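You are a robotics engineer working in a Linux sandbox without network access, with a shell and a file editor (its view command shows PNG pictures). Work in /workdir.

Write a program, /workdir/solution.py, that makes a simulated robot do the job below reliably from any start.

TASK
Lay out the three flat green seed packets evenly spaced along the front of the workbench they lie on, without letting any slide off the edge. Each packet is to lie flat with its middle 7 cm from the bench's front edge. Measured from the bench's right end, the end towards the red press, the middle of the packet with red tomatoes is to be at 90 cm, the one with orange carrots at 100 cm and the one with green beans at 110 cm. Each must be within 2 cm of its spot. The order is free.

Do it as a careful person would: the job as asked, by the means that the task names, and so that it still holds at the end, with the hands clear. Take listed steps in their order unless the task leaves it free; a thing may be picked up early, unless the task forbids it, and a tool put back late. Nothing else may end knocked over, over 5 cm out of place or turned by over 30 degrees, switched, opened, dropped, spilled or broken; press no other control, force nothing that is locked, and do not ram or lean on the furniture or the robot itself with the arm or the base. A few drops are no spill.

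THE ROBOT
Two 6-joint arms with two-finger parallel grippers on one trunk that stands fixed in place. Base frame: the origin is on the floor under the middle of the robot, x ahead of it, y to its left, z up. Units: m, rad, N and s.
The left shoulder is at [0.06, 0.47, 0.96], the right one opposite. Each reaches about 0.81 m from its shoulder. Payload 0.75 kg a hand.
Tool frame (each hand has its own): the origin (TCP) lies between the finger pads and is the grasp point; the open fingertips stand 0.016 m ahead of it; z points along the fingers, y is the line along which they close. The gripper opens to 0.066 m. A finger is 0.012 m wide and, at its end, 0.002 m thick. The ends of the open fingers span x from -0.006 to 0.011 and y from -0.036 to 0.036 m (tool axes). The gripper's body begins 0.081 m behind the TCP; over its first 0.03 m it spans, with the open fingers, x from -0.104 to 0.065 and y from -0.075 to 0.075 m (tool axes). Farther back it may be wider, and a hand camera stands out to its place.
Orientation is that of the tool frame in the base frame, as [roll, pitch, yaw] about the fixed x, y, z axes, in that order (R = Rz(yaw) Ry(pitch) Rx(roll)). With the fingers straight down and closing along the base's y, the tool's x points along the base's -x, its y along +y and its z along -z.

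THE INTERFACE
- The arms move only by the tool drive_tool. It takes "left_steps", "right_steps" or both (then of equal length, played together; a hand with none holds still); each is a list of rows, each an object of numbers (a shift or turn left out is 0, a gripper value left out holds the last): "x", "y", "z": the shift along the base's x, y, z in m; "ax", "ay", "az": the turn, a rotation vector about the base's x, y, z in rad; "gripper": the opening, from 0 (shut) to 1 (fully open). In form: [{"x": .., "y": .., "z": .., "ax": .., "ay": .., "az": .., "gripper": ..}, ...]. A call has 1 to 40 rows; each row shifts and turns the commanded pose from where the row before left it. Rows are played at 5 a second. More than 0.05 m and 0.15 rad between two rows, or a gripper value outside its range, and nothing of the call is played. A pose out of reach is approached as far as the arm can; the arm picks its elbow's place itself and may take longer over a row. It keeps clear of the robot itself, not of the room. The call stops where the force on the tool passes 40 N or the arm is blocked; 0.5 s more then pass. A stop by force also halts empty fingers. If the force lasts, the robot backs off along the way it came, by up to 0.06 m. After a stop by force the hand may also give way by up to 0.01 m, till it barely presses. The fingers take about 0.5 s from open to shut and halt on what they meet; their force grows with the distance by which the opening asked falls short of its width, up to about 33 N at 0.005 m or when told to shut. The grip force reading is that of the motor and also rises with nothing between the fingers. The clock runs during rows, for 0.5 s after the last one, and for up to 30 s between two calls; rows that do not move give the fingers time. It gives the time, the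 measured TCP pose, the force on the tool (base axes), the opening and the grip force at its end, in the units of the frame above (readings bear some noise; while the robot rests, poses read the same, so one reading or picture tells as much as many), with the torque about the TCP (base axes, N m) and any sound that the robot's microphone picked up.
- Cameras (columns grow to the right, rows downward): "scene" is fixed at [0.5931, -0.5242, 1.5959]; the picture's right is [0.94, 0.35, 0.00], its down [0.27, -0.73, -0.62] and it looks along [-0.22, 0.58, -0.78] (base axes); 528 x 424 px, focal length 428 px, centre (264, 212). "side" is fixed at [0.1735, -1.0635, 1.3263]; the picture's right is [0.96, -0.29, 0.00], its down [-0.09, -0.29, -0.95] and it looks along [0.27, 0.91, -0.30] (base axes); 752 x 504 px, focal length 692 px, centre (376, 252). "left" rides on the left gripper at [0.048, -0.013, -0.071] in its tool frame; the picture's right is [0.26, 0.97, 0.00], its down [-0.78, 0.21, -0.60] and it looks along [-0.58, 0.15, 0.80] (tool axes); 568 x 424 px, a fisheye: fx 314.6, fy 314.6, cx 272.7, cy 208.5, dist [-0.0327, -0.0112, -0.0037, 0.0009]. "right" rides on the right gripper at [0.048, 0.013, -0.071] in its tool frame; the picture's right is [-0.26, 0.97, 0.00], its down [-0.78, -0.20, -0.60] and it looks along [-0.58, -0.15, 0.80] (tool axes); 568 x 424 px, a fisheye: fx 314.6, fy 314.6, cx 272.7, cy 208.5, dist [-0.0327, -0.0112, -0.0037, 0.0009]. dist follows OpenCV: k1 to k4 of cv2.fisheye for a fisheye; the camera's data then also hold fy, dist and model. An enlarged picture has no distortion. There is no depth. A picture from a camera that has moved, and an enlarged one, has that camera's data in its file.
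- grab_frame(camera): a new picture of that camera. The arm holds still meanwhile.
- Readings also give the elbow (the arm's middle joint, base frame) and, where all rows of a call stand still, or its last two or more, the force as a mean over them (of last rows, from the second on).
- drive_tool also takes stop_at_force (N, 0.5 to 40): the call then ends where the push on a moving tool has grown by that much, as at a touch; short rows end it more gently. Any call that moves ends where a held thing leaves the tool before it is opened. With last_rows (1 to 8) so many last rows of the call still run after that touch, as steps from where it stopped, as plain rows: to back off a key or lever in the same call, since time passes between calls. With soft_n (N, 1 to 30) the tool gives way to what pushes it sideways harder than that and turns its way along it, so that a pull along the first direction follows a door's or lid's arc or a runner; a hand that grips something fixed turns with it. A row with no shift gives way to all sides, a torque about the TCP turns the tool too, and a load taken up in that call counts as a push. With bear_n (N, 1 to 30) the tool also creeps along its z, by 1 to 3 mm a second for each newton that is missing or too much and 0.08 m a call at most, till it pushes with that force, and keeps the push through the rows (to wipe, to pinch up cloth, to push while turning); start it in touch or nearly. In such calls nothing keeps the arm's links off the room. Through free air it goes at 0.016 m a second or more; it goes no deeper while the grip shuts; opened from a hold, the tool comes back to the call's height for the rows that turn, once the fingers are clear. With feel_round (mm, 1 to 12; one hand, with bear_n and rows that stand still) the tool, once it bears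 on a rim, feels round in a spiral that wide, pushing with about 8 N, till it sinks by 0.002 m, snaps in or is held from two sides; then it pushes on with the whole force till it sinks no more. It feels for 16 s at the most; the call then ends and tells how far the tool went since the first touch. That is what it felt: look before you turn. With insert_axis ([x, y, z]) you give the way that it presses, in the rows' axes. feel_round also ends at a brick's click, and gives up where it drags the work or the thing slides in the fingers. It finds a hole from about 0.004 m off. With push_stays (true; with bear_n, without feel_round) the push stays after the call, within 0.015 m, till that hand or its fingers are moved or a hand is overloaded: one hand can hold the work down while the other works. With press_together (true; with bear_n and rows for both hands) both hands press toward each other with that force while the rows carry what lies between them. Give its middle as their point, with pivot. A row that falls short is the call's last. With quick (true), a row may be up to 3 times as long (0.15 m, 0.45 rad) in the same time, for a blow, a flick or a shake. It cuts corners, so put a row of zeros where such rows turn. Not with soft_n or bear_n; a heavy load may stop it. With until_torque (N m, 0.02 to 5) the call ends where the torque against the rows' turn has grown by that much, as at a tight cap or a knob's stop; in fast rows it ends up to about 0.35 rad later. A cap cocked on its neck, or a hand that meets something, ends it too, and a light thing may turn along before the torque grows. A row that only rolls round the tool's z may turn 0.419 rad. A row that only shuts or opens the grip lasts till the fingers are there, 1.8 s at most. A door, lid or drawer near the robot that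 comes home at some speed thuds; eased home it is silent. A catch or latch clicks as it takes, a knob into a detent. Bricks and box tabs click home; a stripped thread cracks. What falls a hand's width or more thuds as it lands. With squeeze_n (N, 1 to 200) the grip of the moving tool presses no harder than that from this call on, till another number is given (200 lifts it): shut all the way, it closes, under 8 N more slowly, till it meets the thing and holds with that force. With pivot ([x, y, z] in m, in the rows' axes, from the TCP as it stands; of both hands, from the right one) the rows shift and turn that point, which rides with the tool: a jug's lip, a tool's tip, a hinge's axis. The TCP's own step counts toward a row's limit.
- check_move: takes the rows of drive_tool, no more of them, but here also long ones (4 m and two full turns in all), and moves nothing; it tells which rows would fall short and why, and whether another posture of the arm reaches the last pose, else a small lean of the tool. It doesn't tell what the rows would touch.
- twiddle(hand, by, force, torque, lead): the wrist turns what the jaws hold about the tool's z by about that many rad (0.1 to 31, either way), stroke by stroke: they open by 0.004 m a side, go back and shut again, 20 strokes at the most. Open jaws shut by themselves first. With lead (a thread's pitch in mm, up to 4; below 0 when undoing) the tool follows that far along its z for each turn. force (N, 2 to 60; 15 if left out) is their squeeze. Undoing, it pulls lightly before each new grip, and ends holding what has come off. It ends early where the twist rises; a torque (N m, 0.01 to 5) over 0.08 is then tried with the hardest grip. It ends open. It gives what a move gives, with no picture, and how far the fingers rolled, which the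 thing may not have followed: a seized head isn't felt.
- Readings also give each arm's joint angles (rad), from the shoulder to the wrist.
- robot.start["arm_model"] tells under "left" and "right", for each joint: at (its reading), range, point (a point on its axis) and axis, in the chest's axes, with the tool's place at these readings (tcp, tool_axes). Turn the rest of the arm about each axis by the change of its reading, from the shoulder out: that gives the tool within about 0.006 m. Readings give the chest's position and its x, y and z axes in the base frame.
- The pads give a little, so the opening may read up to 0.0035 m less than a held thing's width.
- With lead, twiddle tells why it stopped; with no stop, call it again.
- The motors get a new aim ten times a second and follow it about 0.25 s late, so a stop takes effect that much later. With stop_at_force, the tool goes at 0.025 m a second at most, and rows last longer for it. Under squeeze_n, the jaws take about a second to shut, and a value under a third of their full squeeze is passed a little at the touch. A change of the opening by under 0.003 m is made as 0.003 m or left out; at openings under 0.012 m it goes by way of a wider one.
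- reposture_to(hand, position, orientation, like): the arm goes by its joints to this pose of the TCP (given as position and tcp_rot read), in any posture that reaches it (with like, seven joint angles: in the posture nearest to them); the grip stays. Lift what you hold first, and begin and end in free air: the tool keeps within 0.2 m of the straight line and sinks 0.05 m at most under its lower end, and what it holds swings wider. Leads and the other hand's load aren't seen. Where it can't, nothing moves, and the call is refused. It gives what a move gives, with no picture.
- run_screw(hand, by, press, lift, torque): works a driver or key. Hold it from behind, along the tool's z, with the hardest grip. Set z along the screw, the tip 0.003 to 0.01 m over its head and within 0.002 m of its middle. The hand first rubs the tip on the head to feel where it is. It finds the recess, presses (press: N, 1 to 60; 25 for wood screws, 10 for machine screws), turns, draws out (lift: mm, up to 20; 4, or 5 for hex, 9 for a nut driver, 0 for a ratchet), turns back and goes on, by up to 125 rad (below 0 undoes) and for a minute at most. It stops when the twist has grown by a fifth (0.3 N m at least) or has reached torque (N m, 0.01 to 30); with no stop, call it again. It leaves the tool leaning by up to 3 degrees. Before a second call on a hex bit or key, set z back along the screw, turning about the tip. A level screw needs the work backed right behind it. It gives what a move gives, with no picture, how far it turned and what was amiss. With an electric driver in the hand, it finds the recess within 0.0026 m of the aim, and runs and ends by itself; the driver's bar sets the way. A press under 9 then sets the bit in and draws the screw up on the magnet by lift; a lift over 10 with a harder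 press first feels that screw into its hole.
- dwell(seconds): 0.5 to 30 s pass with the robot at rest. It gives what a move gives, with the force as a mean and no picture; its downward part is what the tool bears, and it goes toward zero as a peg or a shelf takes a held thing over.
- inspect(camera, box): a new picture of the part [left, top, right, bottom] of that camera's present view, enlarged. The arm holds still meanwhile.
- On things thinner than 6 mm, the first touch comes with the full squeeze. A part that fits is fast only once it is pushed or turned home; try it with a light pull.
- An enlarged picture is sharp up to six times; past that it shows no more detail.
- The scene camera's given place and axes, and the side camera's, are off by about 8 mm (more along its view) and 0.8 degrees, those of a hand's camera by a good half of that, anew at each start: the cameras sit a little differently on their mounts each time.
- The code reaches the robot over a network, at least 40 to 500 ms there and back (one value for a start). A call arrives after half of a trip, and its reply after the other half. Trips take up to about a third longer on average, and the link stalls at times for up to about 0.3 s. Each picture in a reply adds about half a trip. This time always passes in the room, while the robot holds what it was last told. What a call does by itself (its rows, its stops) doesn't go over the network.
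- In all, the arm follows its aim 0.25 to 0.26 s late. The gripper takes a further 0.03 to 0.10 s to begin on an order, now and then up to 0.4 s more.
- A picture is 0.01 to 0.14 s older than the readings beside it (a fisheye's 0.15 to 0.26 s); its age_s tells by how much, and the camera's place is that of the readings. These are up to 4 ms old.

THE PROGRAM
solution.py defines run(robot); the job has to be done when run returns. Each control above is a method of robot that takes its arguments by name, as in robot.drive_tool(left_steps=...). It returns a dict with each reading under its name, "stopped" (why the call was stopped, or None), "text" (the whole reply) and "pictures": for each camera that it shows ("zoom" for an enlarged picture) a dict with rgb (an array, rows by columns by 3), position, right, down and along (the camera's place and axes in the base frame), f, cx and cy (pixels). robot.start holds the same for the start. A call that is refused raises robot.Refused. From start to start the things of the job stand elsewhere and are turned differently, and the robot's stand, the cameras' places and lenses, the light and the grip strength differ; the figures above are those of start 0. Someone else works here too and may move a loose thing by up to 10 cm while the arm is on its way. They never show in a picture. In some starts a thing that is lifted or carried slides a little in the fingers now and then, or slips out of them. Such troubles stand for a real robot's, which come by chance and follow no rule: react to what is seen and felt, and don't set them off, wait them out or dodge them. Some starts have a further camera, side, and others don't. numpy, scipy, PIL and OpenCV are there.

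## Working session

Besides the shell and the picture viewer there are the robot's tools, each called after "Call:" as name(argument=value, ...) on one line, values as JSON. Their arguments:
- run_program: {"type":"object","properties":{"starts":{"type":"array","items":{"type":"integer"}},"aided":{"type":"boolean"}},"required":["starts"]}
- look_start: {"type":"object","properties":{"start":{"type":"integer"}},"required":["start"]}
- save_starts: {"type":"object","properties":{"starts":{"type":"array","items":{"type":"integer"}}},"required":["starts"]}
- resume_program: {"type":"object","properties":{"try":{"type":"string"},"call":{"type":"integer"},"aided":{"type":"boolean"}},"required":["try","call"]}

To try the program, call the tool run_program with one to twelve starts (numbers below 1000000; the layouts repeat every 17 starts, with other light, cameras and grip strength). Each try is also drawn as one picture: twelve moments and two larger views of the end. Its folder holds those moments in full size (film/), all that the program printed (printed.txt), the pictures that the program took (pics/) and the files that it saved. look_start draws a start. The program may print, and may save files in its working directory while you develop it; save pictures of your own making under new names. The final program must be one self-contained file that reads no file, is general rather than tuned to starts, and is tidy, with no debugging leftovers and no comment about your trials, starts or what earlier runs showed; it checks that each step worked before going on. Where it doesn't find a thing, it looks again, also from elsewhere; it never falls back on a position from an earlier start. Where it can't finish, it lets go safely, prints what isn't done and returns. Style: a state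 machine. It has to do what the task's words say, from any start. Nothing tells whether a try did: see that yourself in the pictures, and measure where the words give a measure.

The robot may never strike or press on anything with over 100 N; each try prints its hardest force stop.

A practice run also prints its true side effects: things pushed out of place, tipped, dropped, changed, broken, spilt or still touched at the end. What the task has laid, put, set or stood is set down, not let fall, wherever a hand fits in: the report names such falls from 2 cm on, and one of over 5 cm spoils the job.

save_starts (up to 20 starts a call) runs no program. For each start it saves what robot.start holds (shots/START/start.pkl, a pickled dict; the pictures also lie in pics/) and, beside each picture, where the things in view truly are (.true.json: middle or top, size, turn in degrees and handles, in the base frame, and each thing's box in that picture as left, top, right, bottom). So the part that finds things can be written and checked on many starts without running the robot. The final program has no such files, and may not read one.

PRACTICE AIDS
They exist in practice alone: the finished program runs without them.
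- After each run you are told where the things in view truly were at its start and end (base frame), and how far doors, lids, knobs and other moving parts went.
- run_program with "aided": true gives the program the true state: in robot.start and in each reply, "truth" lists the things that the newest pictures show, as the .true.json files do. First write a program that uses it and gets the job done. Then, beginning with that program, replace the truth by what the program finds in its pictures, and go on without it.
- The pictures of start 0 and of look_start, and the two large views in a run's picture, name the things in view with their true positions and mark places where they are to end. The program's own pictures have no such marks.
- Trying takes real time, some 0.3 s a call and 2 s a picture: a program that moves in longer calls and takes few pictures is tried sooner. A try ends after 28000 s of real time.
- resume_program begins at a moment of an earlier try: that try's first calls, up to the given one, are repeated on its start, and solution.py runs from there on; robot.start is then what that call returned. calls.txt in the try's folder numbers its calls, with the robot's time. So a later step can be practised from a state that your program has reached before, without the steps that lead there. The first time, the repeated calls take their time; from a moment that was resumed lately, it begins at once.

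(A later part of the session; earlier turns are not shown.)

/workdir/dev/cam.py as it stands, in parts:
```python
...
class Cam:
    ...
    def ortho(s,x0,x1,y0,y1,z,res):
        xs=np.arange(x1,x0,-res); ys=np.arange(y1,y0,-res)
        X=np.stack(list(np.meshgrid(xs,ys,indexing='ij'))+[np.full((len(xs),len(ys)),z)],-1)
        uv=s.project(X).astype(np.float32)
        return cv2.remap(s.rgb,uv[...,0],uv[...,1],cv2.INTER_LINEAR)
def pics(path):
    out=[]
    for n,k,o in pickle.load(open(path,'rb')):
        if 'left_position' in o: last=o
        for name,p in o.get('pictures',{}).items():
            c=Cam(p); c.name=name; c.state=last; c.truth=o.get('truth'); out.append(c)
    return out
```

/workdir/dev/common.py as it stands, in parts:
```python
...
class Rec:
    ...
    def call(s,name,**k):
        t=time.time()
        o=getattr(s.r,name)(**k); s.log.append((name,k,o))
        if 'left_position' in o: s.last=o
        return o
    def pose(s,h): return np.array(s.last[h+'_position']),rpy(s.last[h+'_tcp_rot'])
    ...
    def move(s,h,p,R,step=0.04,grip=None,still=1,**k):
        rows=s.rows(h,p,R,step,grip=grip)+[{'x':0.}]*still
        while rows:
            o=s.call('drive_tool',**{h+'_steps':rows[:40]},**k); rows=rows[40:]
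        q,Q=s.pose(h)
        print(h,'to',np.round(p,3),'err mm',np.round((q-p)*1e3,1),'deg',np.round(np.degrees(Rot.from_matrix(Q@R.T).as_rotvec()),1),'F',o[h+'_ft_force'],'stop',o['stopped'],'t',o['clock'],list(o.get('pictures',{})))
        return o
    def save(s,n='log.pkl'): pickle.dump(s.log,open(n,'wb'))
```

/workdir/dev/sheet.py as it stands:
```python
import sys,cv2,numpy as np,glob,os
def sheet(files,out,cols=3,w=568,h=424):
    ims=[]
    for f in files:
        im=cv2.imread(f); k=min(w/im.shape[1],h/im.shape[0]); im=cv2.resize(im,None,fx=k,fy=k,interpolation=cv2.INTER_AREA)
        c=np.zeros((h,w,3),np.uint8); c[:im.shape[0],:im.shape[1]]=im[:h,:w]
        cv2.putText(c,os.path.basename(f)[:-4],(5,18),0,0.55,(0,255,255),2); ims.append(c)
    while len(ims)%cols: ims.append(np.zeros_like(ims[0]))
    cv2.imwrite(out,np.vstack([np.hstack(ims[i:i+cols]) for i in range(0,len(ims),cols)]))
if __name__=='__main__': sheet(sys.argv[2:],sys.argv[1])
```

View /tmp/s.png

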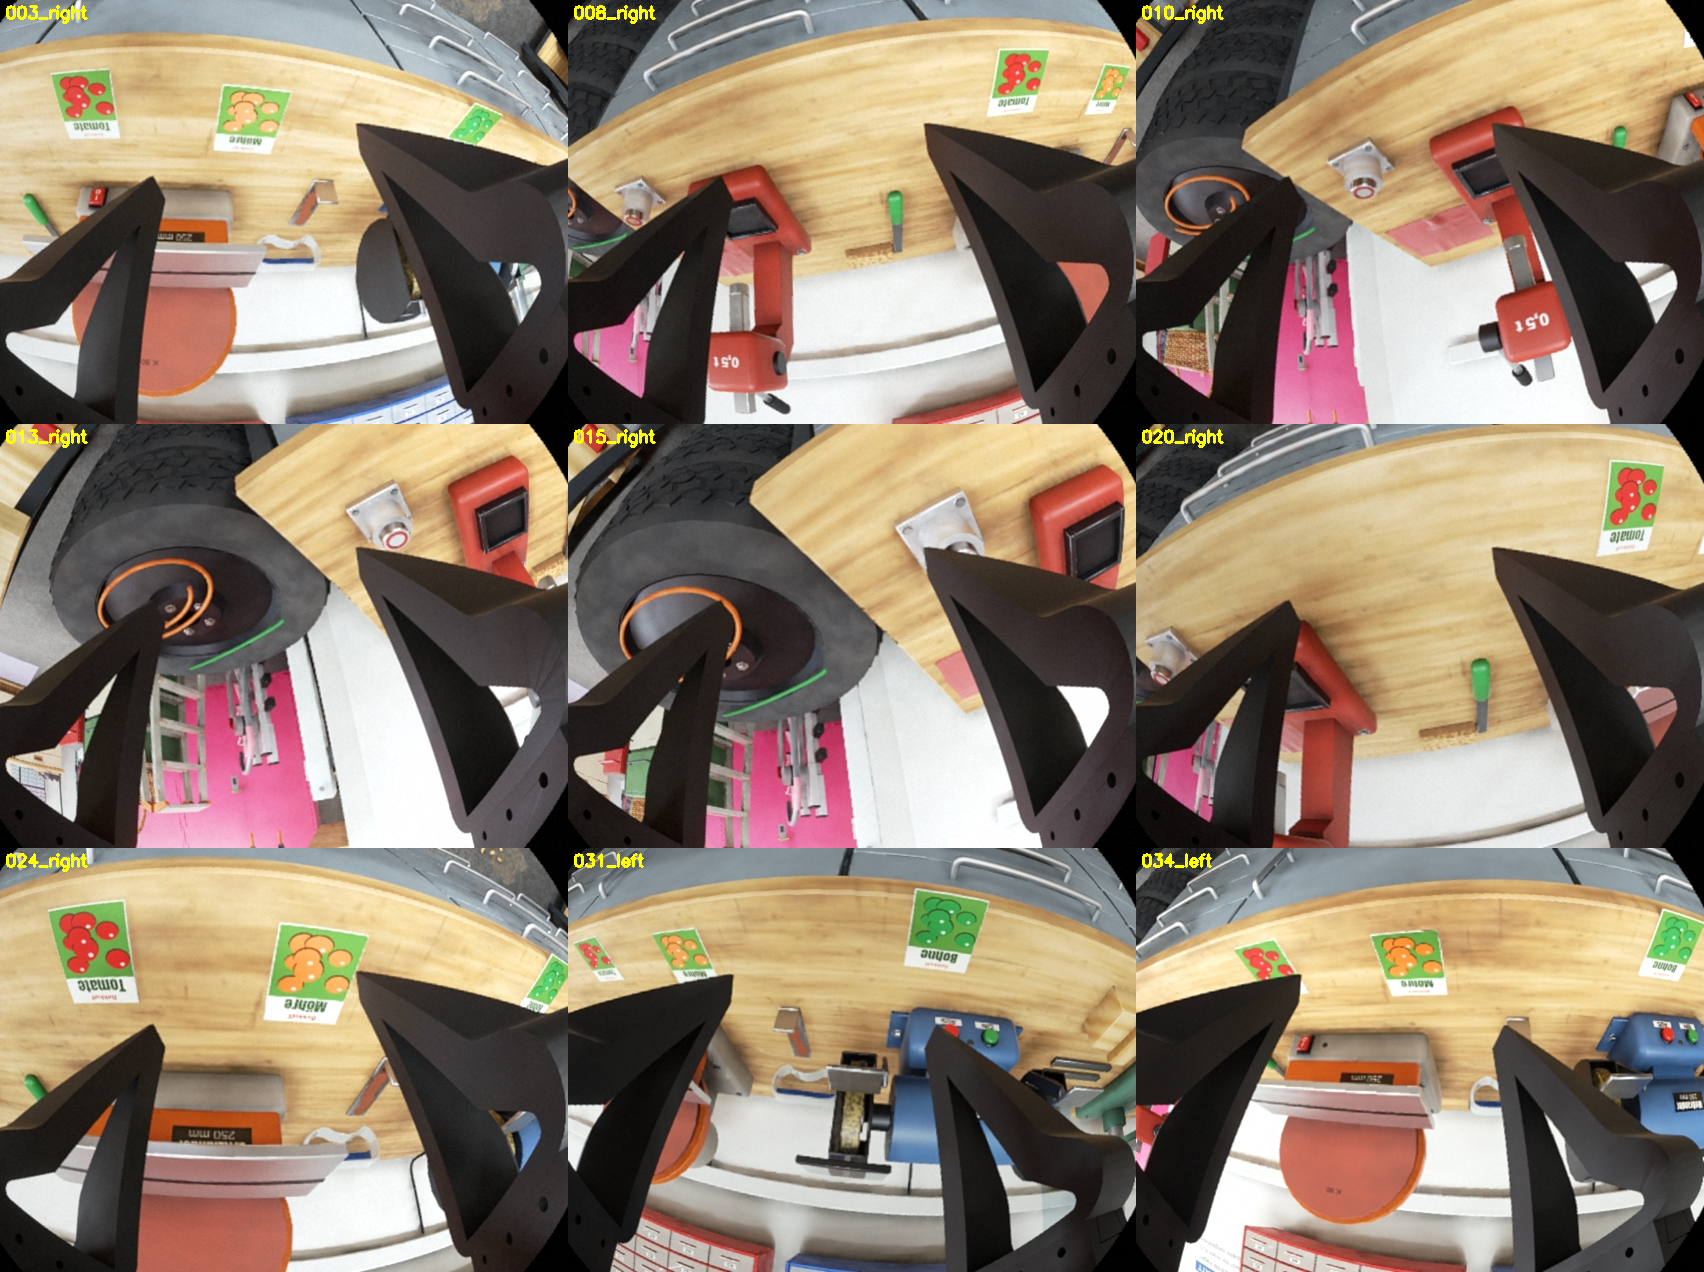

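```bash
cd /workdir; cat > /tmp/a.py <<'E'
import sys; sys.path.insert(0,'dev')
from cam import *
cs=[c for c in pics('runs/005_start2/log.pkl')[4:] if c.k is not None]
res=0.001
out=[]
for c in (cs[1],cs[2],cs[3],cs[8],cs[12]):
    im=c.ortho(0.42,0.75,-1.0,0.3,0.86,res).astype(np.float32)
    g=np.log(im[...,1]+im[...,2]+30)
    h=cv2.GaussianBlur(g,(0,0),1.0)-cv2.GaussianBlur(g,(0,0),5)
    out.append(np.clip(128+h*2500,0,255).astype(np.uint8))
cv2.imwrite('/tmp/s.png',np.vstack(out))
E
python3 /tmp/a.py
```

```text
(no output)
```

View /tmp/s.png

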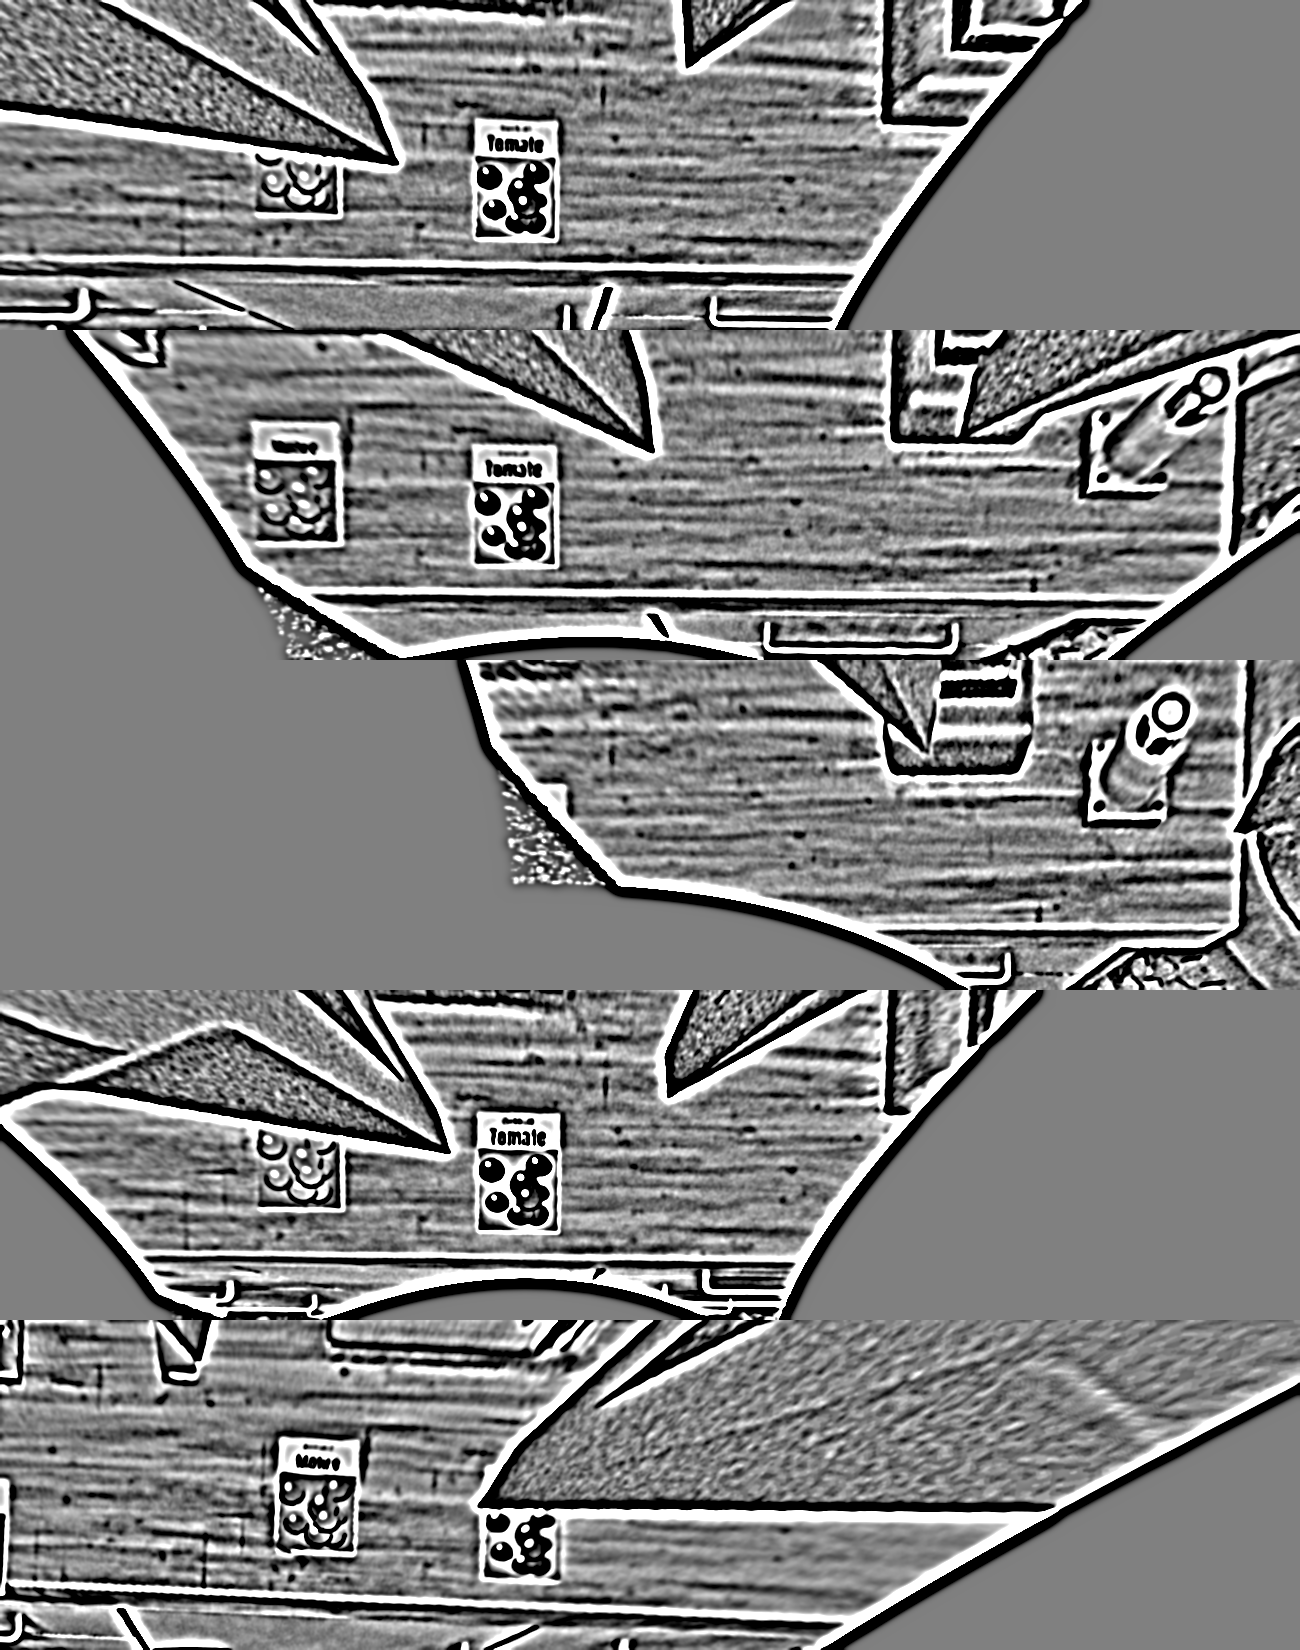

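```bash
cd /workdir; cat > dev/exp4.py <<'E'
def run(robot):
    s=Rec(robot)
    b=[t for t in robot.start['truth'] if t['name']=='machine bench'][0]['top']; xe=b[0]-0.07
    mount={}
    for h in('left','right'):
        p,R=s.pose(h); c=robot.start['pictures'][h]
        u,_,v=np.linalg.svd(np.array([c['right'],c['down'],c['along']]).T)
        mount[h]=(R.T@(c['position']-p),R.T@u@v)
    def look(h,back,y,up,head=0.,grab=True):
        phi=np.arctan2(back+0.06,up)+0.24
        C=Rot.from_euler('z',head).as_matrix()@np.array([[0,1,0],[np.cos(phi),0,np.sin(phi)],[np.sin(phi),0,-np.cos(phi)]]).T
        R=C@mount[h][1].T; p=np.array([xe-back,y,0.86+up])-R@mount[h][0]
        s.move(h,p,R,still=3)
        if grab: s.call('grab_frame',camera=h)
    import builtins,io,contextlib
    with open('out.txt','w') as f, contextlib.redirect_stdout(f):
      try:
        look('left',.22,.45,.28)
        for y in(-0.05,-0.25,-0.45,-0.65,-0.85): look('right',.22,y,.28)
        for y in(-0.8,-0.45,-0.12): look('right',.11,y,.22)
        look('right',.22,-.45,.28,grab=False)
        for y in(0.25,0.05): look('left',.22,y,.28)
        look('left',.11,.12,.22)
        look('left',.22,.45,.28,grab=False)
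        s.call('grab_frame',camera='scene')
      finally:
        s.save()
E
cat dev/common.py dev/exp4.py > solution.py
```

```text
(no output)
```

Call:
run_program(starts=[1,4,5,6,7,9,10,13], aided=true)

```text
start 1: the program ran to its end; ended at 40 s after 27 calls; force stops 0; side effects: none; picture: runs/006_start1/film.png
truly, at the start (base frame, m): seed packet middle [0.544, -0.04, 0.861], turned -90.0 degrees; machine bench top [0.55, 0.08, 0.86], turned -90.0 degrees; seed packet middle [0.559, -0.191, 0.861], turned -90.0 degrees; seed packet middle [0.588, 0.346, 0.861], turned -90.0 degrees; wire wheel shield middle [0.617, 0.25, 1.105], turned to -0.0 degrees (shut 0.0, open 80.0); pressed bearing middle [0.61, -0.8, 0.91], slid to 0.0 (shut 0.0, open 0.011); bearing housing middle [0.61, -0.8, 0.882], turned -90.0 degrees; arbor press ram middle [0.69, -0.64, 1.096], slid to -0.0 (shut 0.0, open 0.067); bench grinder stop button middle [0.648, 0.37, 0.91], slid to -0.0 (shut 0.0, open 0.003); wire wheel middle [0.73, 0.25, 1.01], turned to 0.0 degrees (shut 0.0, open 360.0); machine bench top right drawer middle [0.685, -0.595, 0.737], slid to 0.0 (shut 0.0, open 0.424)
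truly, at the end (base frame, m): seed packet middle [0.544, -0.04, 0.861], turned -90.0 degrees; machine bench top [0.55, 0.08, 0.86], turned -90.0 degrees; seed packet middle [0.559, -0.191, 0.861], turned -90.0 degrees; seed packet middle [0.588, 0.346, 0.861], turned -90.0 degrees; wire wheel shield middle [0.617, 0.25, 1.105], turned to -0.0 degrees (shut 0.0, open 80.0); grinding wheel shield middle [0.662, 0.55, 1.159], turned to 80.0 degrees (shut 0.0, open 80.0); bench grinder start button middle [0.648, 0.43, 0.91], slid to -0.0 (shut 0.0, open 0.003); bench grinder stop button middle [0.648, 0.37, 0.91], slid to -0.0 (shut 0.0, open 0.003); arbor press ram middle [0.69, -0.64, 1.096], slid to -0.0 (shut 0.0, open 0.067); nailed joint middle [0.59, 0.7, 0.893], turned -90.0 degrees; grinding wheel middle [0.73, 0.55, 1.01], turned to 0.0 degrees (shut 0.0, open 360.0)
truly, parts that move: wire wheel shield turns from 0 (shut) to 80 (open) degrees: -0 at the start, -0 to -0 on the way, -0 at the end; pressed bearing slides from 0 (shut) to 11 (open) mm: 0 at the start, 0 to 0 on the way, 0 at the end; arbor press ram slides from 0 (shut) to 67 (open) mm: -0 at the start, -0 to -0 on the way, -0 at the end; bench grinder stop button slides from 0 (shut) to 3 (open) mm: -0 at the start, -0 to -0 on the way, -0 at the end; wire wheel turns from 0 (shut) to 360 (open) degrees: 0 at the start, 0 to 0 on the way, 0 at the end; machine bench top right drawer slides from 0 (shut) to 424 (open) mm: 0 at the start, 0 to 0 on the way, 0 at the end; grinding wheel shield turns from 0 (shut) to 80 (open) degrees: 80 at the start, 80 to 80 on the way, 80 at the end; grinding wheel turns from 0 (shut) to 360 (open) degrees: 0 at the start, 0 to 0 on the way, 0 at the end

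start 4: the program ran to its end; ended at 45 s after 27 calls; force stops 0; side effects: none; picture: runs/006_start4/film.png
truly, at the start (base frame, m): seed packet middle [0.547, -0.142, 0.861], turned -90.0 degrees; machine bench top [0.55, -0.02, 0.86], turned -90.0 degrees; seed packet middle [0.563, -0.383, 0.861], turned -90.0 degrees; seed packet middle [0.531, 0.211, 0.861], turned -90.0 degrees; wire wheel shield middle [0.617, 0.15, 1.105], turned to -0.0 degrees (shut 0.0, open 80.0); disc sander power switch middle [0.722, -0.33, 0.889], turned to -9.0 degrees (shut -9.0, open 9.0); sanding disc middle [0.78, -0.24, 1.05], turned to 0.0 degrees (shut 0.0, open 360.0)
truly, at the end (base frame, m): seed packet middle [0.547, -0.142, 0.861], turned -90.0 degrees; machine bench top [0.55, -0.02, 0.86], turned -90.0 degrees; seed packet middle [0.563, -0.383, 0.861], turned -90.0 degrees; seed packet middle [0.531, 0.211, 0.861], turned -90.0 degrees; nail middle [0.59, 0.6, 0.95], slid to 0.0 (shut 0.0, open 0.023); grinding wheel shield middle [0.662, 0.45, 1.159], turned to 80.0 degrees (shut 0.0, open 80.0); nailed joint middle [0.59, 0.6, 0.893], turned -90.0 degrees; bench grinder start button middle [0.648, 0.33, 0.91], slid to -0.0 (shut 0.0, open 0.003); grinding wheel middle [0.73, 0.45, 1.01], turned to 0.0 degrees (shut 0.0, open 360.0); bench grinder stop button middle [0.648, 0.27, 0.91], slid to -0.0 (shut 0.0, open 0.003); wire wheel shield middle [0.617, 0.15, 1.105], turned to -0.0 degrees (shut 0.0, open 80.0)
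truly, parts that move: wire wheel shield turns from 0 (shut) to 80 (open) degrees: -0 at the start, -0 to -0 on the way, -0 at the end; disc sander power switch turns from -9 (shut) to 9 (open) degrees: -9 at the start, -9 to -9 on the way, -9 at the end; sanding disc turns from 0 (shut) to 360 (open) degrees: 0 at the start, 0 to 0 on the way, 0 at the end; grinding wheel shield turns from 0 (shut) to 80 (open) degrees: 80 at the start, 80 to 80 on the way, 80 at the end; bench grinder start button slides from 0 (shut) to 3 (open) mm: -0 at the start, -0 to -0 on the way, -0 at the end; grinding wheel turns from 0 (shut) to 360 (open) degrees: 0 at the start, 0 to 0 on the way, 0 at the end; bench grinder stop button slides from 0 (shut) to 3 (open) mm: -0 at the start, -0 to -0 on the way, -0 at the end; arbor press ram slides from 0 (shut) to 67 (open) mm: -0 at the start, -0 to -0 on the way, -0 at the end

start 5: the program ran to its end; ended at 42 s after 27 calls; force stops 0; side effects: none; picture: runs/006_start5/film.png
truly, at the start (base frame, m): seed packet middle [0.589, -0.108, 0.861], turned -90.0 degrees; machine bench top [0.6, 0.03, 0.86], turned -90.0 degrees; seed packet middle [0.583, -0.29, 0.861], turned -90.0 degrees; seed packet middle [0.585, 0.295, 0.861], turned -90.0 degrees; wire wheel shield middle [0.667, 0.2, 1.105], turned to -0.0 degrees (shut 0.0, open 80.0); pressed bearing middle [0.66, -0.85, 0.91], slid to 0.0 (shut 0.0, open 0.011); bearing housing middle [0.66, -0.85, 0.882], turned -90.0 degrees; arbor press ram middle [0.74, -0.69, 1.096], slid to -0.0 (shut 0.0, open 0.067); bench grinder stop button middle [0.698, 0.32, 0.91], slid to -0.0 (shut 0.0, open 0.003); bench grinder start button middle [0.698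, 0.38, 0.91], slid to -0.0 (shut 0.0, open 0.003)
truly, at the end (base frame, m): seed packet middle [0.589, -0.108, 0.861], turned -90.0 degrees; machine bench top [0.6, 0.03, 0.86], turned -90.0 degrees; seed packet middle [0.583, -0.29, 0.861], turned -90.0 degrees; seed packet middle [0.585, 0.295, 0.861], turned -90.0 degrees; grinding wheel shield middle [0.712, 0.5, 1.159], turned to 80.0 degrees (shut 0.0, open 80.0); nail middle [0.64, 0.65, 0.95], slid to 0.0 (shut 0.0, open 0.023); bench grinder start button middle [0.698, 0.38, 0.91], slid to -0.0 (shut 0.0, open 0.003); wire wheel shield middle [0.667, 0.2, 1.105], turned to -0.0 degrees (shut 0.0, open 80.0); nailed joint middle [0.64, 0.65, 0.893], turned -90.0 degrees; bench grinder stop button middle [0.698, 0.32, 0.91], slid to -0.0 (shut 0.0, open 0.003); grinding wheel middle [0.78, 0.5, 1.01], turned to 0.0 degrees (shut 0.0, open 360.0); arbor press ram middle [0.74, -0.69, 1.096], slid to -0.0 (shut 0.0, open 0.067)
truly, parts that move: wire wheel shield turns from 0 (shut) to 80 (open) degrees: -0 at the start, -0 to -0 on the way, -0 at the end; pressed bearing slides from 0 (shut) to 11 (open) mm: 0 at the start, 0 to 0 on the way, 0 at the end; arbor press ram slides from 0 (shut) to 67 (open) mm: -0 at the start, -0 to -0 on the way, -0 at the end; bench grinder stop button slides from 0 (shut) to 3 (open) mm: -0 at the start, -0 to -0 on the way, -0 at the end; bench grinder start button slides from 0 (shut) to 3 (open) mm: -0 at the start, -0 to -0 on the way, -0 at the end; grinding wheel shield turns from 0 (shut) to 80 (open) degrees: 80 at the start, 80 to 80 on the way, 80 at the end; nail slides from 0 (shut) to 23 (open) mm: 0 at the start, 0 to 0 on the way, 0 at the end; grinding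 wheel turns from 0 (shut) to 360 (open) degrees: 0 at the start, 0 to 0 on the way, 0 at the end

start 6: the program ran to its end; ended at 36 s after 27 calls; force stops 0; side effects: none; picture: runs/006_start6/film.png
truly, at the start (base frame, m): seed packet middle [0.546, -0.011, 0.861], turned -90.0 degrees; machine bench top [0.55, 0.08, 0.86], turned -90.0 degrees; seed packet middle [0.532, -0.239, 0.861], turned -90.0 degrees; seed packet middle [0.572, 0.345, 0.861], turned -90.0 degrees; wire wheel shield middle [0.617, 0.25, 1.105], turned to -0.0 degrees (shut 0.0, open 80.0); bench grinder stop button middle [0.648, 0.37, 0.91], slid to -0.0 (shut 0.0, open 0.003); wire wheel middle [0.73, 0.25, 1.01], turned to 0.0 degrees (shut 0.0, open 360.0); bench grinder start button middle [0.648, 0.43, 0.91], slid to -0.0 (shut 0.0, open 0.003)
truly, at the end (base frame, m): seed packet middle [0.546, -0.011, 0.861], turned -90.0 degrees; machine bench top [0.55, 0.08, 0.86], turned -90.0 degrees; seed packet middle [0.532, -0.239, 0.861], turned -90.0 degrees; seed packet middle [0.572, 0.345, 0.861], turned -90.0 degrees; wire wheel shield middle [0.617, 0.25, 1.105], turned to -0.0 degrees (shut 0.0, open 80.0); grinding wheel shield middle [0.662, 0.55, 1.159], turned to 80.0 degrees (shut 0.0, open 80.0); bench grinder start button middle [0.648, 0.43, 0.91], slid to -0.0 (shut 0.0, open 0.003); bench grinder stop button middle [0.648, 0.37, 0.91], slid to -0.0 (shut 0.0, open 0.003); nail middle [0.59, 0.7, 0.95], slid to 0.0 (shut 0.0, open 0.023); arbor press ram middle [0.69, -0.64, 1.096], slid to -0.0 (shut 0.0, open 0.067); nailed joint middle [0.59, 0.7, 0.893], turned -90.0 degrees; grinding wheel middle [0.73, 0.55, 1.01], turned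 to 0.0 degrees (shut 0.0, open 360.0); wire wheel middle [0.73, 0.25, 1.01], turned to 0.0 degrees (shut 0.0, open 360.0)
truly, parts that move: wire wheel shield turns from 0 (shut) to 80 (open) degrees: -0 at the start, -0 to -0 on the way, -0 at the end; bench grinder stop button slides from 0 (shut) to 3 (open) mm: -0 at the start, -0 to -0 on the way, -0 at the end; wire wheel turns from 0 (shut) to 360 (open) degrees: 0 at the start, 0 to 0 on the way, 0 at the end; bench grinder start button slides from 0 (shut) to 3 (open) mm: -0 at the start, -0 to -0 on the way, -0 at the end; grinding wheel shield turns from 0 (shut) to 80 (open) degrees: 80 at the start, 80 to 80 on the way, 80 at the end; grinding wheel turns from 0 (shut) to 360 (open) degrees: 0 at the start, 0 to 0 on the way, 0 at the end; disc sander power switch turns from -9 (shut) to 9 (open) degrees: -9 at the start, -9 to -9 on the way, -9 at the end; arbor press ram slides from 0 (shut) to 67 (open) mm: -0 at the start, -0 to -0 on the way, -0 at the end

start 7: the program ran to its end; ended at 35 s after 27 calls; force stops 0; side effects: none; picture: runs/006_start7/film.png
truly, at the start (base frame, m): seed packet middle [0.58, -0.167, 0.861], turned -90.0 degrees; machine bench top [0.55, -0.02, 0.86], turned -90.0 degrees; seed packet middle [0.554, -0.338, 0.861], turned -90.0 degrees; seed packet middle [0.557, 0.212, 0.861], turned -90.0 degrees; wire wheel shield middle [0.617, 0.15, 1.105], turned to -0.0 degrees (shut 0.0, open 80.0); bench grinder stop button middle [0.648, 0.27, 0.91], slid to -0.0 (shut 0.0, open 0.003); wire wheel middle [0.73, 0.15, 1.01], turned to 0.0 degrees (shut 0.0, open 360.0); bench grinder start button middle [0.648, 0.33, 0.91], slid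 to -0.0 (shut 0.0, open 0.003)
truly, at the end (base frame, m): seed packet middle [0.58, -0.167, 0.861], turned -90.0 degrees; machine bench top [0.55, -0.02, 0.86], turned -90.0 degrees; seed packet middle [0.554, -0.338, 0.861], turned -90.0 degrees; seed packet middle [0.557, 0.212, 0.861], turned -90.0 degrees; nail middle [0.59, 0.6, 0.95], slid to 0.0 (shut 0.0, open 0.023); grinding wheel shield middle [0.662, 0.45, 1.159], turned to 80.0 degrees (shut 0.0, open 80.0); nailed joint middle [0.59, 0.6, 0.893], turned -90.0 degrees; bench grinder start button middle [0.648, 0.33, 0.91], slid to -0.0 (shut 0.0, open 0.003); grinding wheel middle [0.73, 0.45, 1.01], turned to 0.0 degrees (shut 0.0, open 360.0); bench grinder stop button middle [0.648, 0.27, 0.91], slid to -0.0 (shut 0.0, open 0.003); wire wheel shield middle [0.617, 0.15, 1.105], turned to -0.0 degrees (shut 0.0, open 80.0)
truly, parts that move: wire wheel shield turns from 0 (shut) to 80 (open) degrees: -0 at the start, -0 to -0 on the way, -0 at the end; bench grinder stop button slides from 0 (shut) to 3 (open) mm: -0 at the start, -0 to -0 on the way, -0 at the end; wire wheel turns from 0 (shut) to 360 (open) degrees: 0 at the start, 0 to 0 on the way, 0 at the end; bench grinder start button slides from 0 (shut) to 3 (open) mm: -0 at the start, -0 to -0 on the way, -0 at the end; grinding wheel shield turns from 0 (shut) to 80 (open) degrees: 80 at the start, 80 to 80 on the way, 80 at the end; grinding wheel turns from 0 (shut) to 360 (open) degrees: 0 at the start, 0 to 0 on the way, 0 at the end; arbor press ram slides from 0 (shut) to 67 (open) mm: -0 at the start, -0 to -0 on the way, -0 at the end; pressed bearing slides from 0 (shut) to 11 (open) mm: 0 at the start, 0 to 0 on the way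, 0 at the end

start 9: the program ran to its end; ended at 44 s after 27 calls; force stops 0; side effects: none; picture: runs/006_start9/film.png
truly, at the start (base frame, m): seed packet middle [0.54, -0.095, 0.861], turned -90.0 degrees; machine bench top [0.55, -0.02, 0.86], turned -90.0 degrees; seed packet middle [0.571, -0.262, 0.861], turned -90.0 degrees; seed packet middle [0.522, 0.224, 0.861], turned -90.0 degrees; wire wheel shield middle [0.617, 0.15, 1.105], turned to -0.0 degrees (shut 0.0, open 80.0); pressed bearing middle [0.61, -0.9, 0.91], slid to 0.0 (shut 0.0, open 0.011); bench grinder stop button middle [0.648, 0.27, 0.91], slid to -0.0 (shut 0.0, open 0.003); arbor press ram middle [0.69, -0.74, 1.096], slid to -0.0 (shut 0.0, open 0.067); bearing housing middle [0.61, -0.9, 0.882], turned -90.0 degrees; bench grinder start button middle [0.648, 0.33, 0.91], slid to -0.0 (shut 0.0, open 0.003); wire wheel middle [0.73, 0.15, 1.01], turned to 0.0 degrees (shut 0.0, open 360.0)
truly, at the end (base frame, m): seed packet middle [0.54, -0.095, 0.861], turned -90.0 degrees; machine bench top [0.55, -0.02, 0.86], turned -90.0 degrees; seed packet middle [0.571, -0.262, 0.861], turned -90.0 degrees; seed packet middle [0.522, 0.224, 0.861], turned -90.0 degrees; nail middle [0.59, 0.6, 0.95], slid to 0.0 (shut 0.0, open 0.023); grinding wheel shield middle [0.662, 0.45, 1.159], turned to 80.0 degrees (shut 0.0, open 80.0); nailed joint middle [0.59, 0.6, 0.893], turned -90.0 degrees; bench grinder start button middle [0.648, 0.33, 0.91], slid to -0.0 (shut 0.0, open 0.003); grinding wheel middle [0.73, 0.45, 1.01], turned to 0.0 degrees (shut 0.0, open 360.0); bench grinder stop button middle [0.648, 0.27, 0.91], slid to -0.0 (shut 0.0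, open 0.003); wire wheel shield middle [0.617, 0.15, 1.105], turned to -0.0 degrees (shut 0.0, open 80.0)
truly, parts that move: wire wheel shield turns from 0 (shut) to 80 (open) degrees: -0 at the start, -0 to -0 on the way, -0 at the end; pressed bearing slides from 0 (shut) to 11 (open) mm: 0 at the start, 0 to 0 on the way, 0 at the end; bench grinder stop button slides from 0 (shut) to 3 (open) mm: -0 at the start, -0 to -0 on the way, -0 at the end; arbor press ram slides from 0 (shut) to 67 (open) mm: -0 at the start, -0 to -0 on the way, -0 at the end; bench grinder start button slides from 0 (shut) to 3 (open) mm: -0 at the start, -0 to -0 on the way, -0 at the end; wire wheel turns from 0 (shut) to 360 (open) degrees: 0 at the start, 0 to 0 on the way, 0 at the end; grinding wheel shield turns from 0 (shut) to 80 (open) degrees: 80 at the start, 80 to 80 on the way, 80 at the end; grinding wheel turns from 0 (shut) to 360 (open) degrees: 0 at the start, 0 to 0 on the way, 0 at the end

start 10: the program ran to its end; ended at 35 s after 27 calls; force stops 0; side effects: none; picture: runs/006_start10/film.png
truly, at the start (base frame, m): seed packet middle [0.596, -0.107, 0.861], turned -90.0 degrees; machine bench top [0.6, -0.02, 0.86], turned -90.0 degrees; seed packet middle [0.585, -0.2, 0.861], turned -90.0 degrees; seed packet middle [0.589, 0.215, 0.861], turned -90.0 degrees; wire wheel shield middle [0.667, 0.15, 1.105], turned to -0.0 degrees (shut 0.0, open 80.0); bench grinder stop button middle [0.698, 0.27, 0.91], slid to -0.0 (shut 0.0, open 0.003); wire wheel middle [0.78, 0.15, 1.01], turned to 0.0 degrees (shut 0.0, open 360.0)
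truly, at the end (base frame, m): seed packet middle [0.596, -0.107, 0.861], turned -90.0 degrees; machine bench top [0.6, -0.02, 0.86], turned -90.0 degrees; seed packet middle [0.585, -0.2, 0.861], turned -90.0 degrees; seed packet middle [0.589, 0.215, 0.861], turned -90.0 degrees; nail middle [0.64, 0.6, 0.95], slid to 0.0 (shut 0.0, open 0.023); nailed joint middle [0.64, 0.6, 0.893], turned -90.0 degrees; bench grinder start button middle [0.698, 0.33, 0.91], slid to -0.0 (shut 0.0, open 0.003); grinding wheel middle [0.78, 0.45, 1.01], turned to 0.0 degrees (shut 0.0, open 360.0); bench grinder stop button middle [0.698, 0.27, 0.91], slid to -0.0 (shut 0.0, open 0.003); wire wheel shield middle [0.667, 0.15, 1.105], turned to -0.0 degrees (shut 0.0, open 80.0)
truly, parts that move: wire wheel shield turns from 0 (shut) to 80 (open) degrees: -0 at the start, -0 to -0 on the way, -0 at the end; bench grinder stop button slides from 0 (shut) to 3 (open) mm: -0 at the start, -0 to -0 on the way, -0 at the end; wire wheel turns from 0 (shut) to 360 (open) degrees: 0 at the start, 0 to 0 on the way, 0 at the end; bench grinder start button slides from 0 (shut) to 3 (open) mm: -0 at the start, -0 to -0 on the way, -0 at the end; grinding wheel turns from 0 (shut) to 360 (open) degrees: 0 at the start, 0 to 0 on the way, 0 at the end; grinding wheel shield turns from 0 (shut) to 80 (open) degrees: 80 at the start, 80 to 80 on the way, 80 at the end; arbor press ram slides from 0 (shut) to 67 (open) mm: -0 at the start, -0 to -0 on the way, -0 at the end; pressed bearing slides from 0 (shut) to 11 (open) mm: 0 at the start, 0 to 0 on the way, 0 at the end

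start 13: the program ran to its end; ended at 36 s after 27 calls; force stops 0; side effects: none; picture: runs/006_start13/film.png
truly, at the start (base frame, m): seed packet middle [0.602, -0.153, 0.861], turned -90.0 degrees; machine bench top [0.6, -0.02, 0.86], turned -90.0 degrees; seed packet middle [0.626, -0.35, 0.861], turned -90.0 degrees; seed packet middle [0.647, 0.227, 0.861], turned -90.0 degrees; wire wheel shield middle [0.667, 0.15, 1.105], turned to -0.0 degrees (shut 0.0, open 80.0); disc sander power switch middle [0.772, -0.33, 0.889], turned to -9.0 degrees (shut -9.0, open 9.0)
truly, at the end (base frame, m): seed packet middle [0.602, -0.153, 0.861], turned -90.0 degrees; machine bench top [0.6, -0.02, 0.86], turned -90.0 degrees; seed packet middle [0.626, -0.35, 0.861], turned -90.0 degrees; seed packet middle [0.647, 0.227, 0.861], turned -90.0 degrees; nail middle [0.64, 0.6, 0.95], slid to 0.0 (shut 0.0, open 0.023); grinding wheel shield middle [0.712, 0.45, 1.159], turned to 80.0 degrees (shut 0.0, open 80.0); nailed joint middle [0.64, 0.6, 0.893], turned -90.0 degrees; bench grinder start button middle [0.698, 0.33, 0.91], slid to -0.0 (shut 0.0, open 0.003); grinding wheel middle [0.78, 0.45, 1.01], turned to 0.0 degrees (shut 0.0, open 360.0); bench grinder stop button middle [0.698, 0.27, 0.91], slid to -0.0 (shut 0.0, open 0.003); wire wheel shield middle [0.667, 0.15, 1.105], turned to -0.0 degrees (shut 0.0, open 80.0)
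truly, parts that move: wire wheel shield turns from 0 (shut) to 80 (open) degrees: -0 at the start, -0 to -0 on the way, -0 at the end; disc sander power switch turns from -9 (shut) to 9 (open) degrees: -9 at the start, -9 to -9 on the way, -9 at the end; nail slides from 0 (shut) to 23 (open) mm: 0 at the start, 0 to 0 on the way, 0 at the end; grinding wheel shield turns from 0 (shut) to 80 (open) degrees: 80 at the start, 80 to 80 on the way, 80 at the end; bench grinder start button slides from 0 (shut) to 3 (open) mm: -0 at the start, -0 to -0 on the way, -0 at the end; grinding wheel turns from 0 (shut) to 360 (open) degrees: 0 at the start, 0 to 0 on the way, 0 at the end; bench grinder stop button slides from 0 (shut) to 3 (open) mm: -0 at the start, -0 to -0 on the way, -0 at the end; arbor press ram slides from 0 (shut) to 67 (open) mm: -0 at the start, -0 to -0 on the way, -0 at the end
```

```bash
cd /workdir
f=""; for s in 1 4 5 6 7 9 10 13; do f="$f $(ls runs/006_start$s/pics/*right.png | sed -n '2p')"; done; python3 dev/sheet.py /tmp/s.png $f $(ls runs/006_start4/pics/*right.png | sed -n '6p;7p;9p')  $(ls runs/006_start4/pics/*left.png | sed -n '3p')
```

```text
(no output)
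```

View /tmp/s.png

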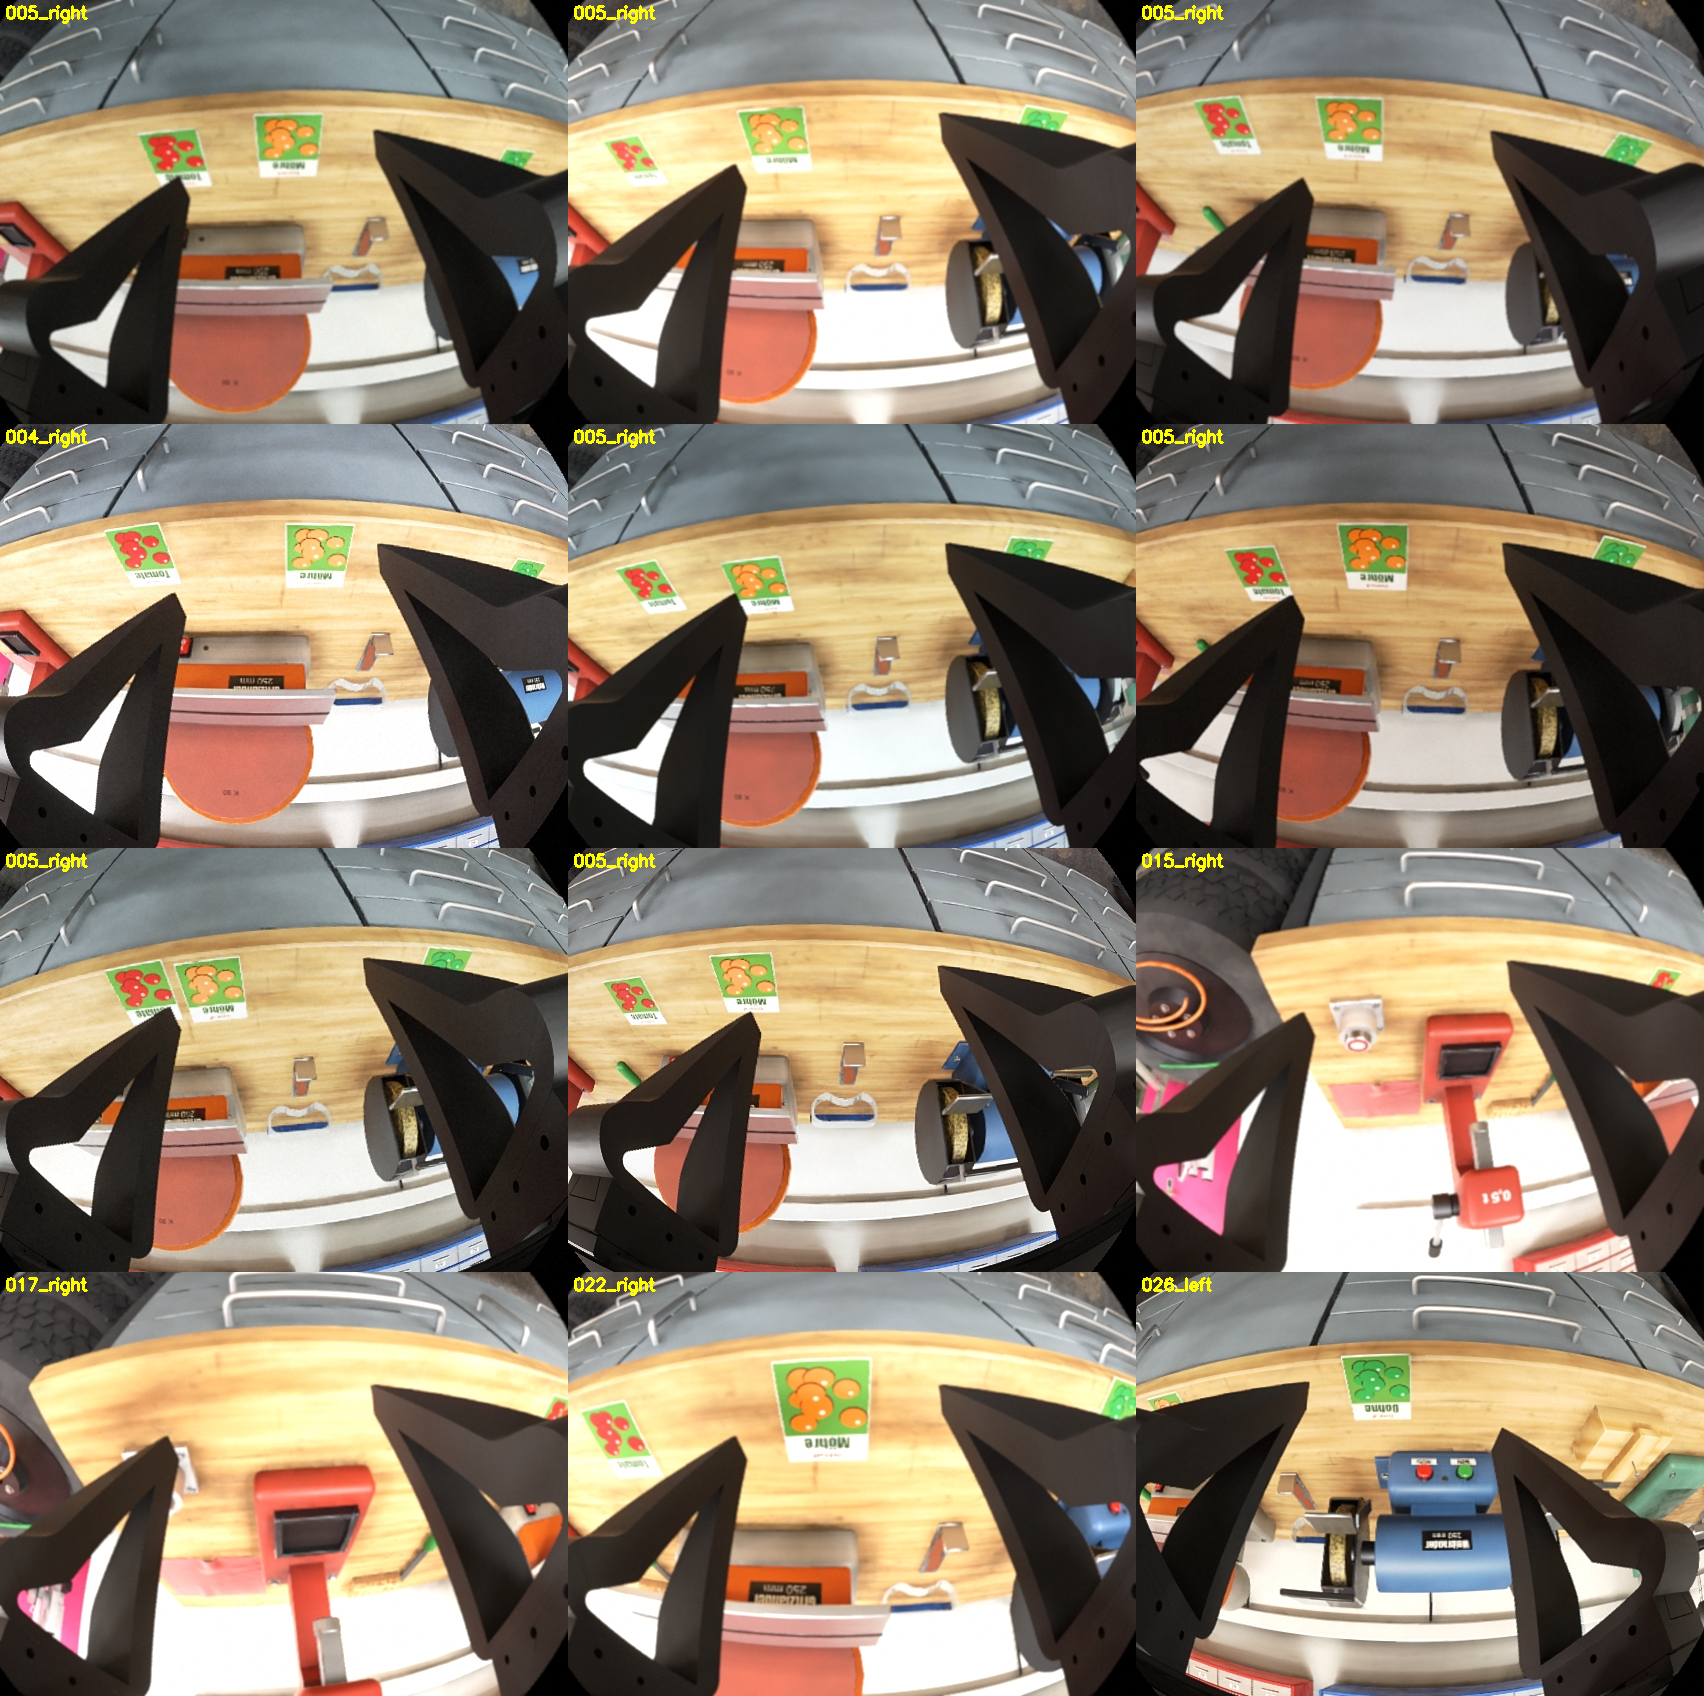

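```bash
cd /workdir; cat > /tmp/a.py <<'E'
import sys; sys.path.insert(0,'dev')
from cam import *
out=[]
for run,i in(('006_start4',12),('006_start6',12),('006_start9',12),('006_start6',15),('006_start4',15),('006_start1',5)):
    c=pics(f'runs/{run}/log.pkl')[i]
    y=c.c[1]
    im=c.ortho(0.44,0.68,y-0.2,y+0.2,0.862,0.0005) if c.name=='right' else c.ortho(0.44,0.68,y-0.05,y+0.35,0.862,0.0005)
    out.append(im[:480,:800,::-1])
cv2.imwrite('/tmp/s.png',np.vstack([np.hstack(out[i:i+2]) for i in(0,2,4)]))
E
python3 /tmp/a.py
```

```text
(no output)
```

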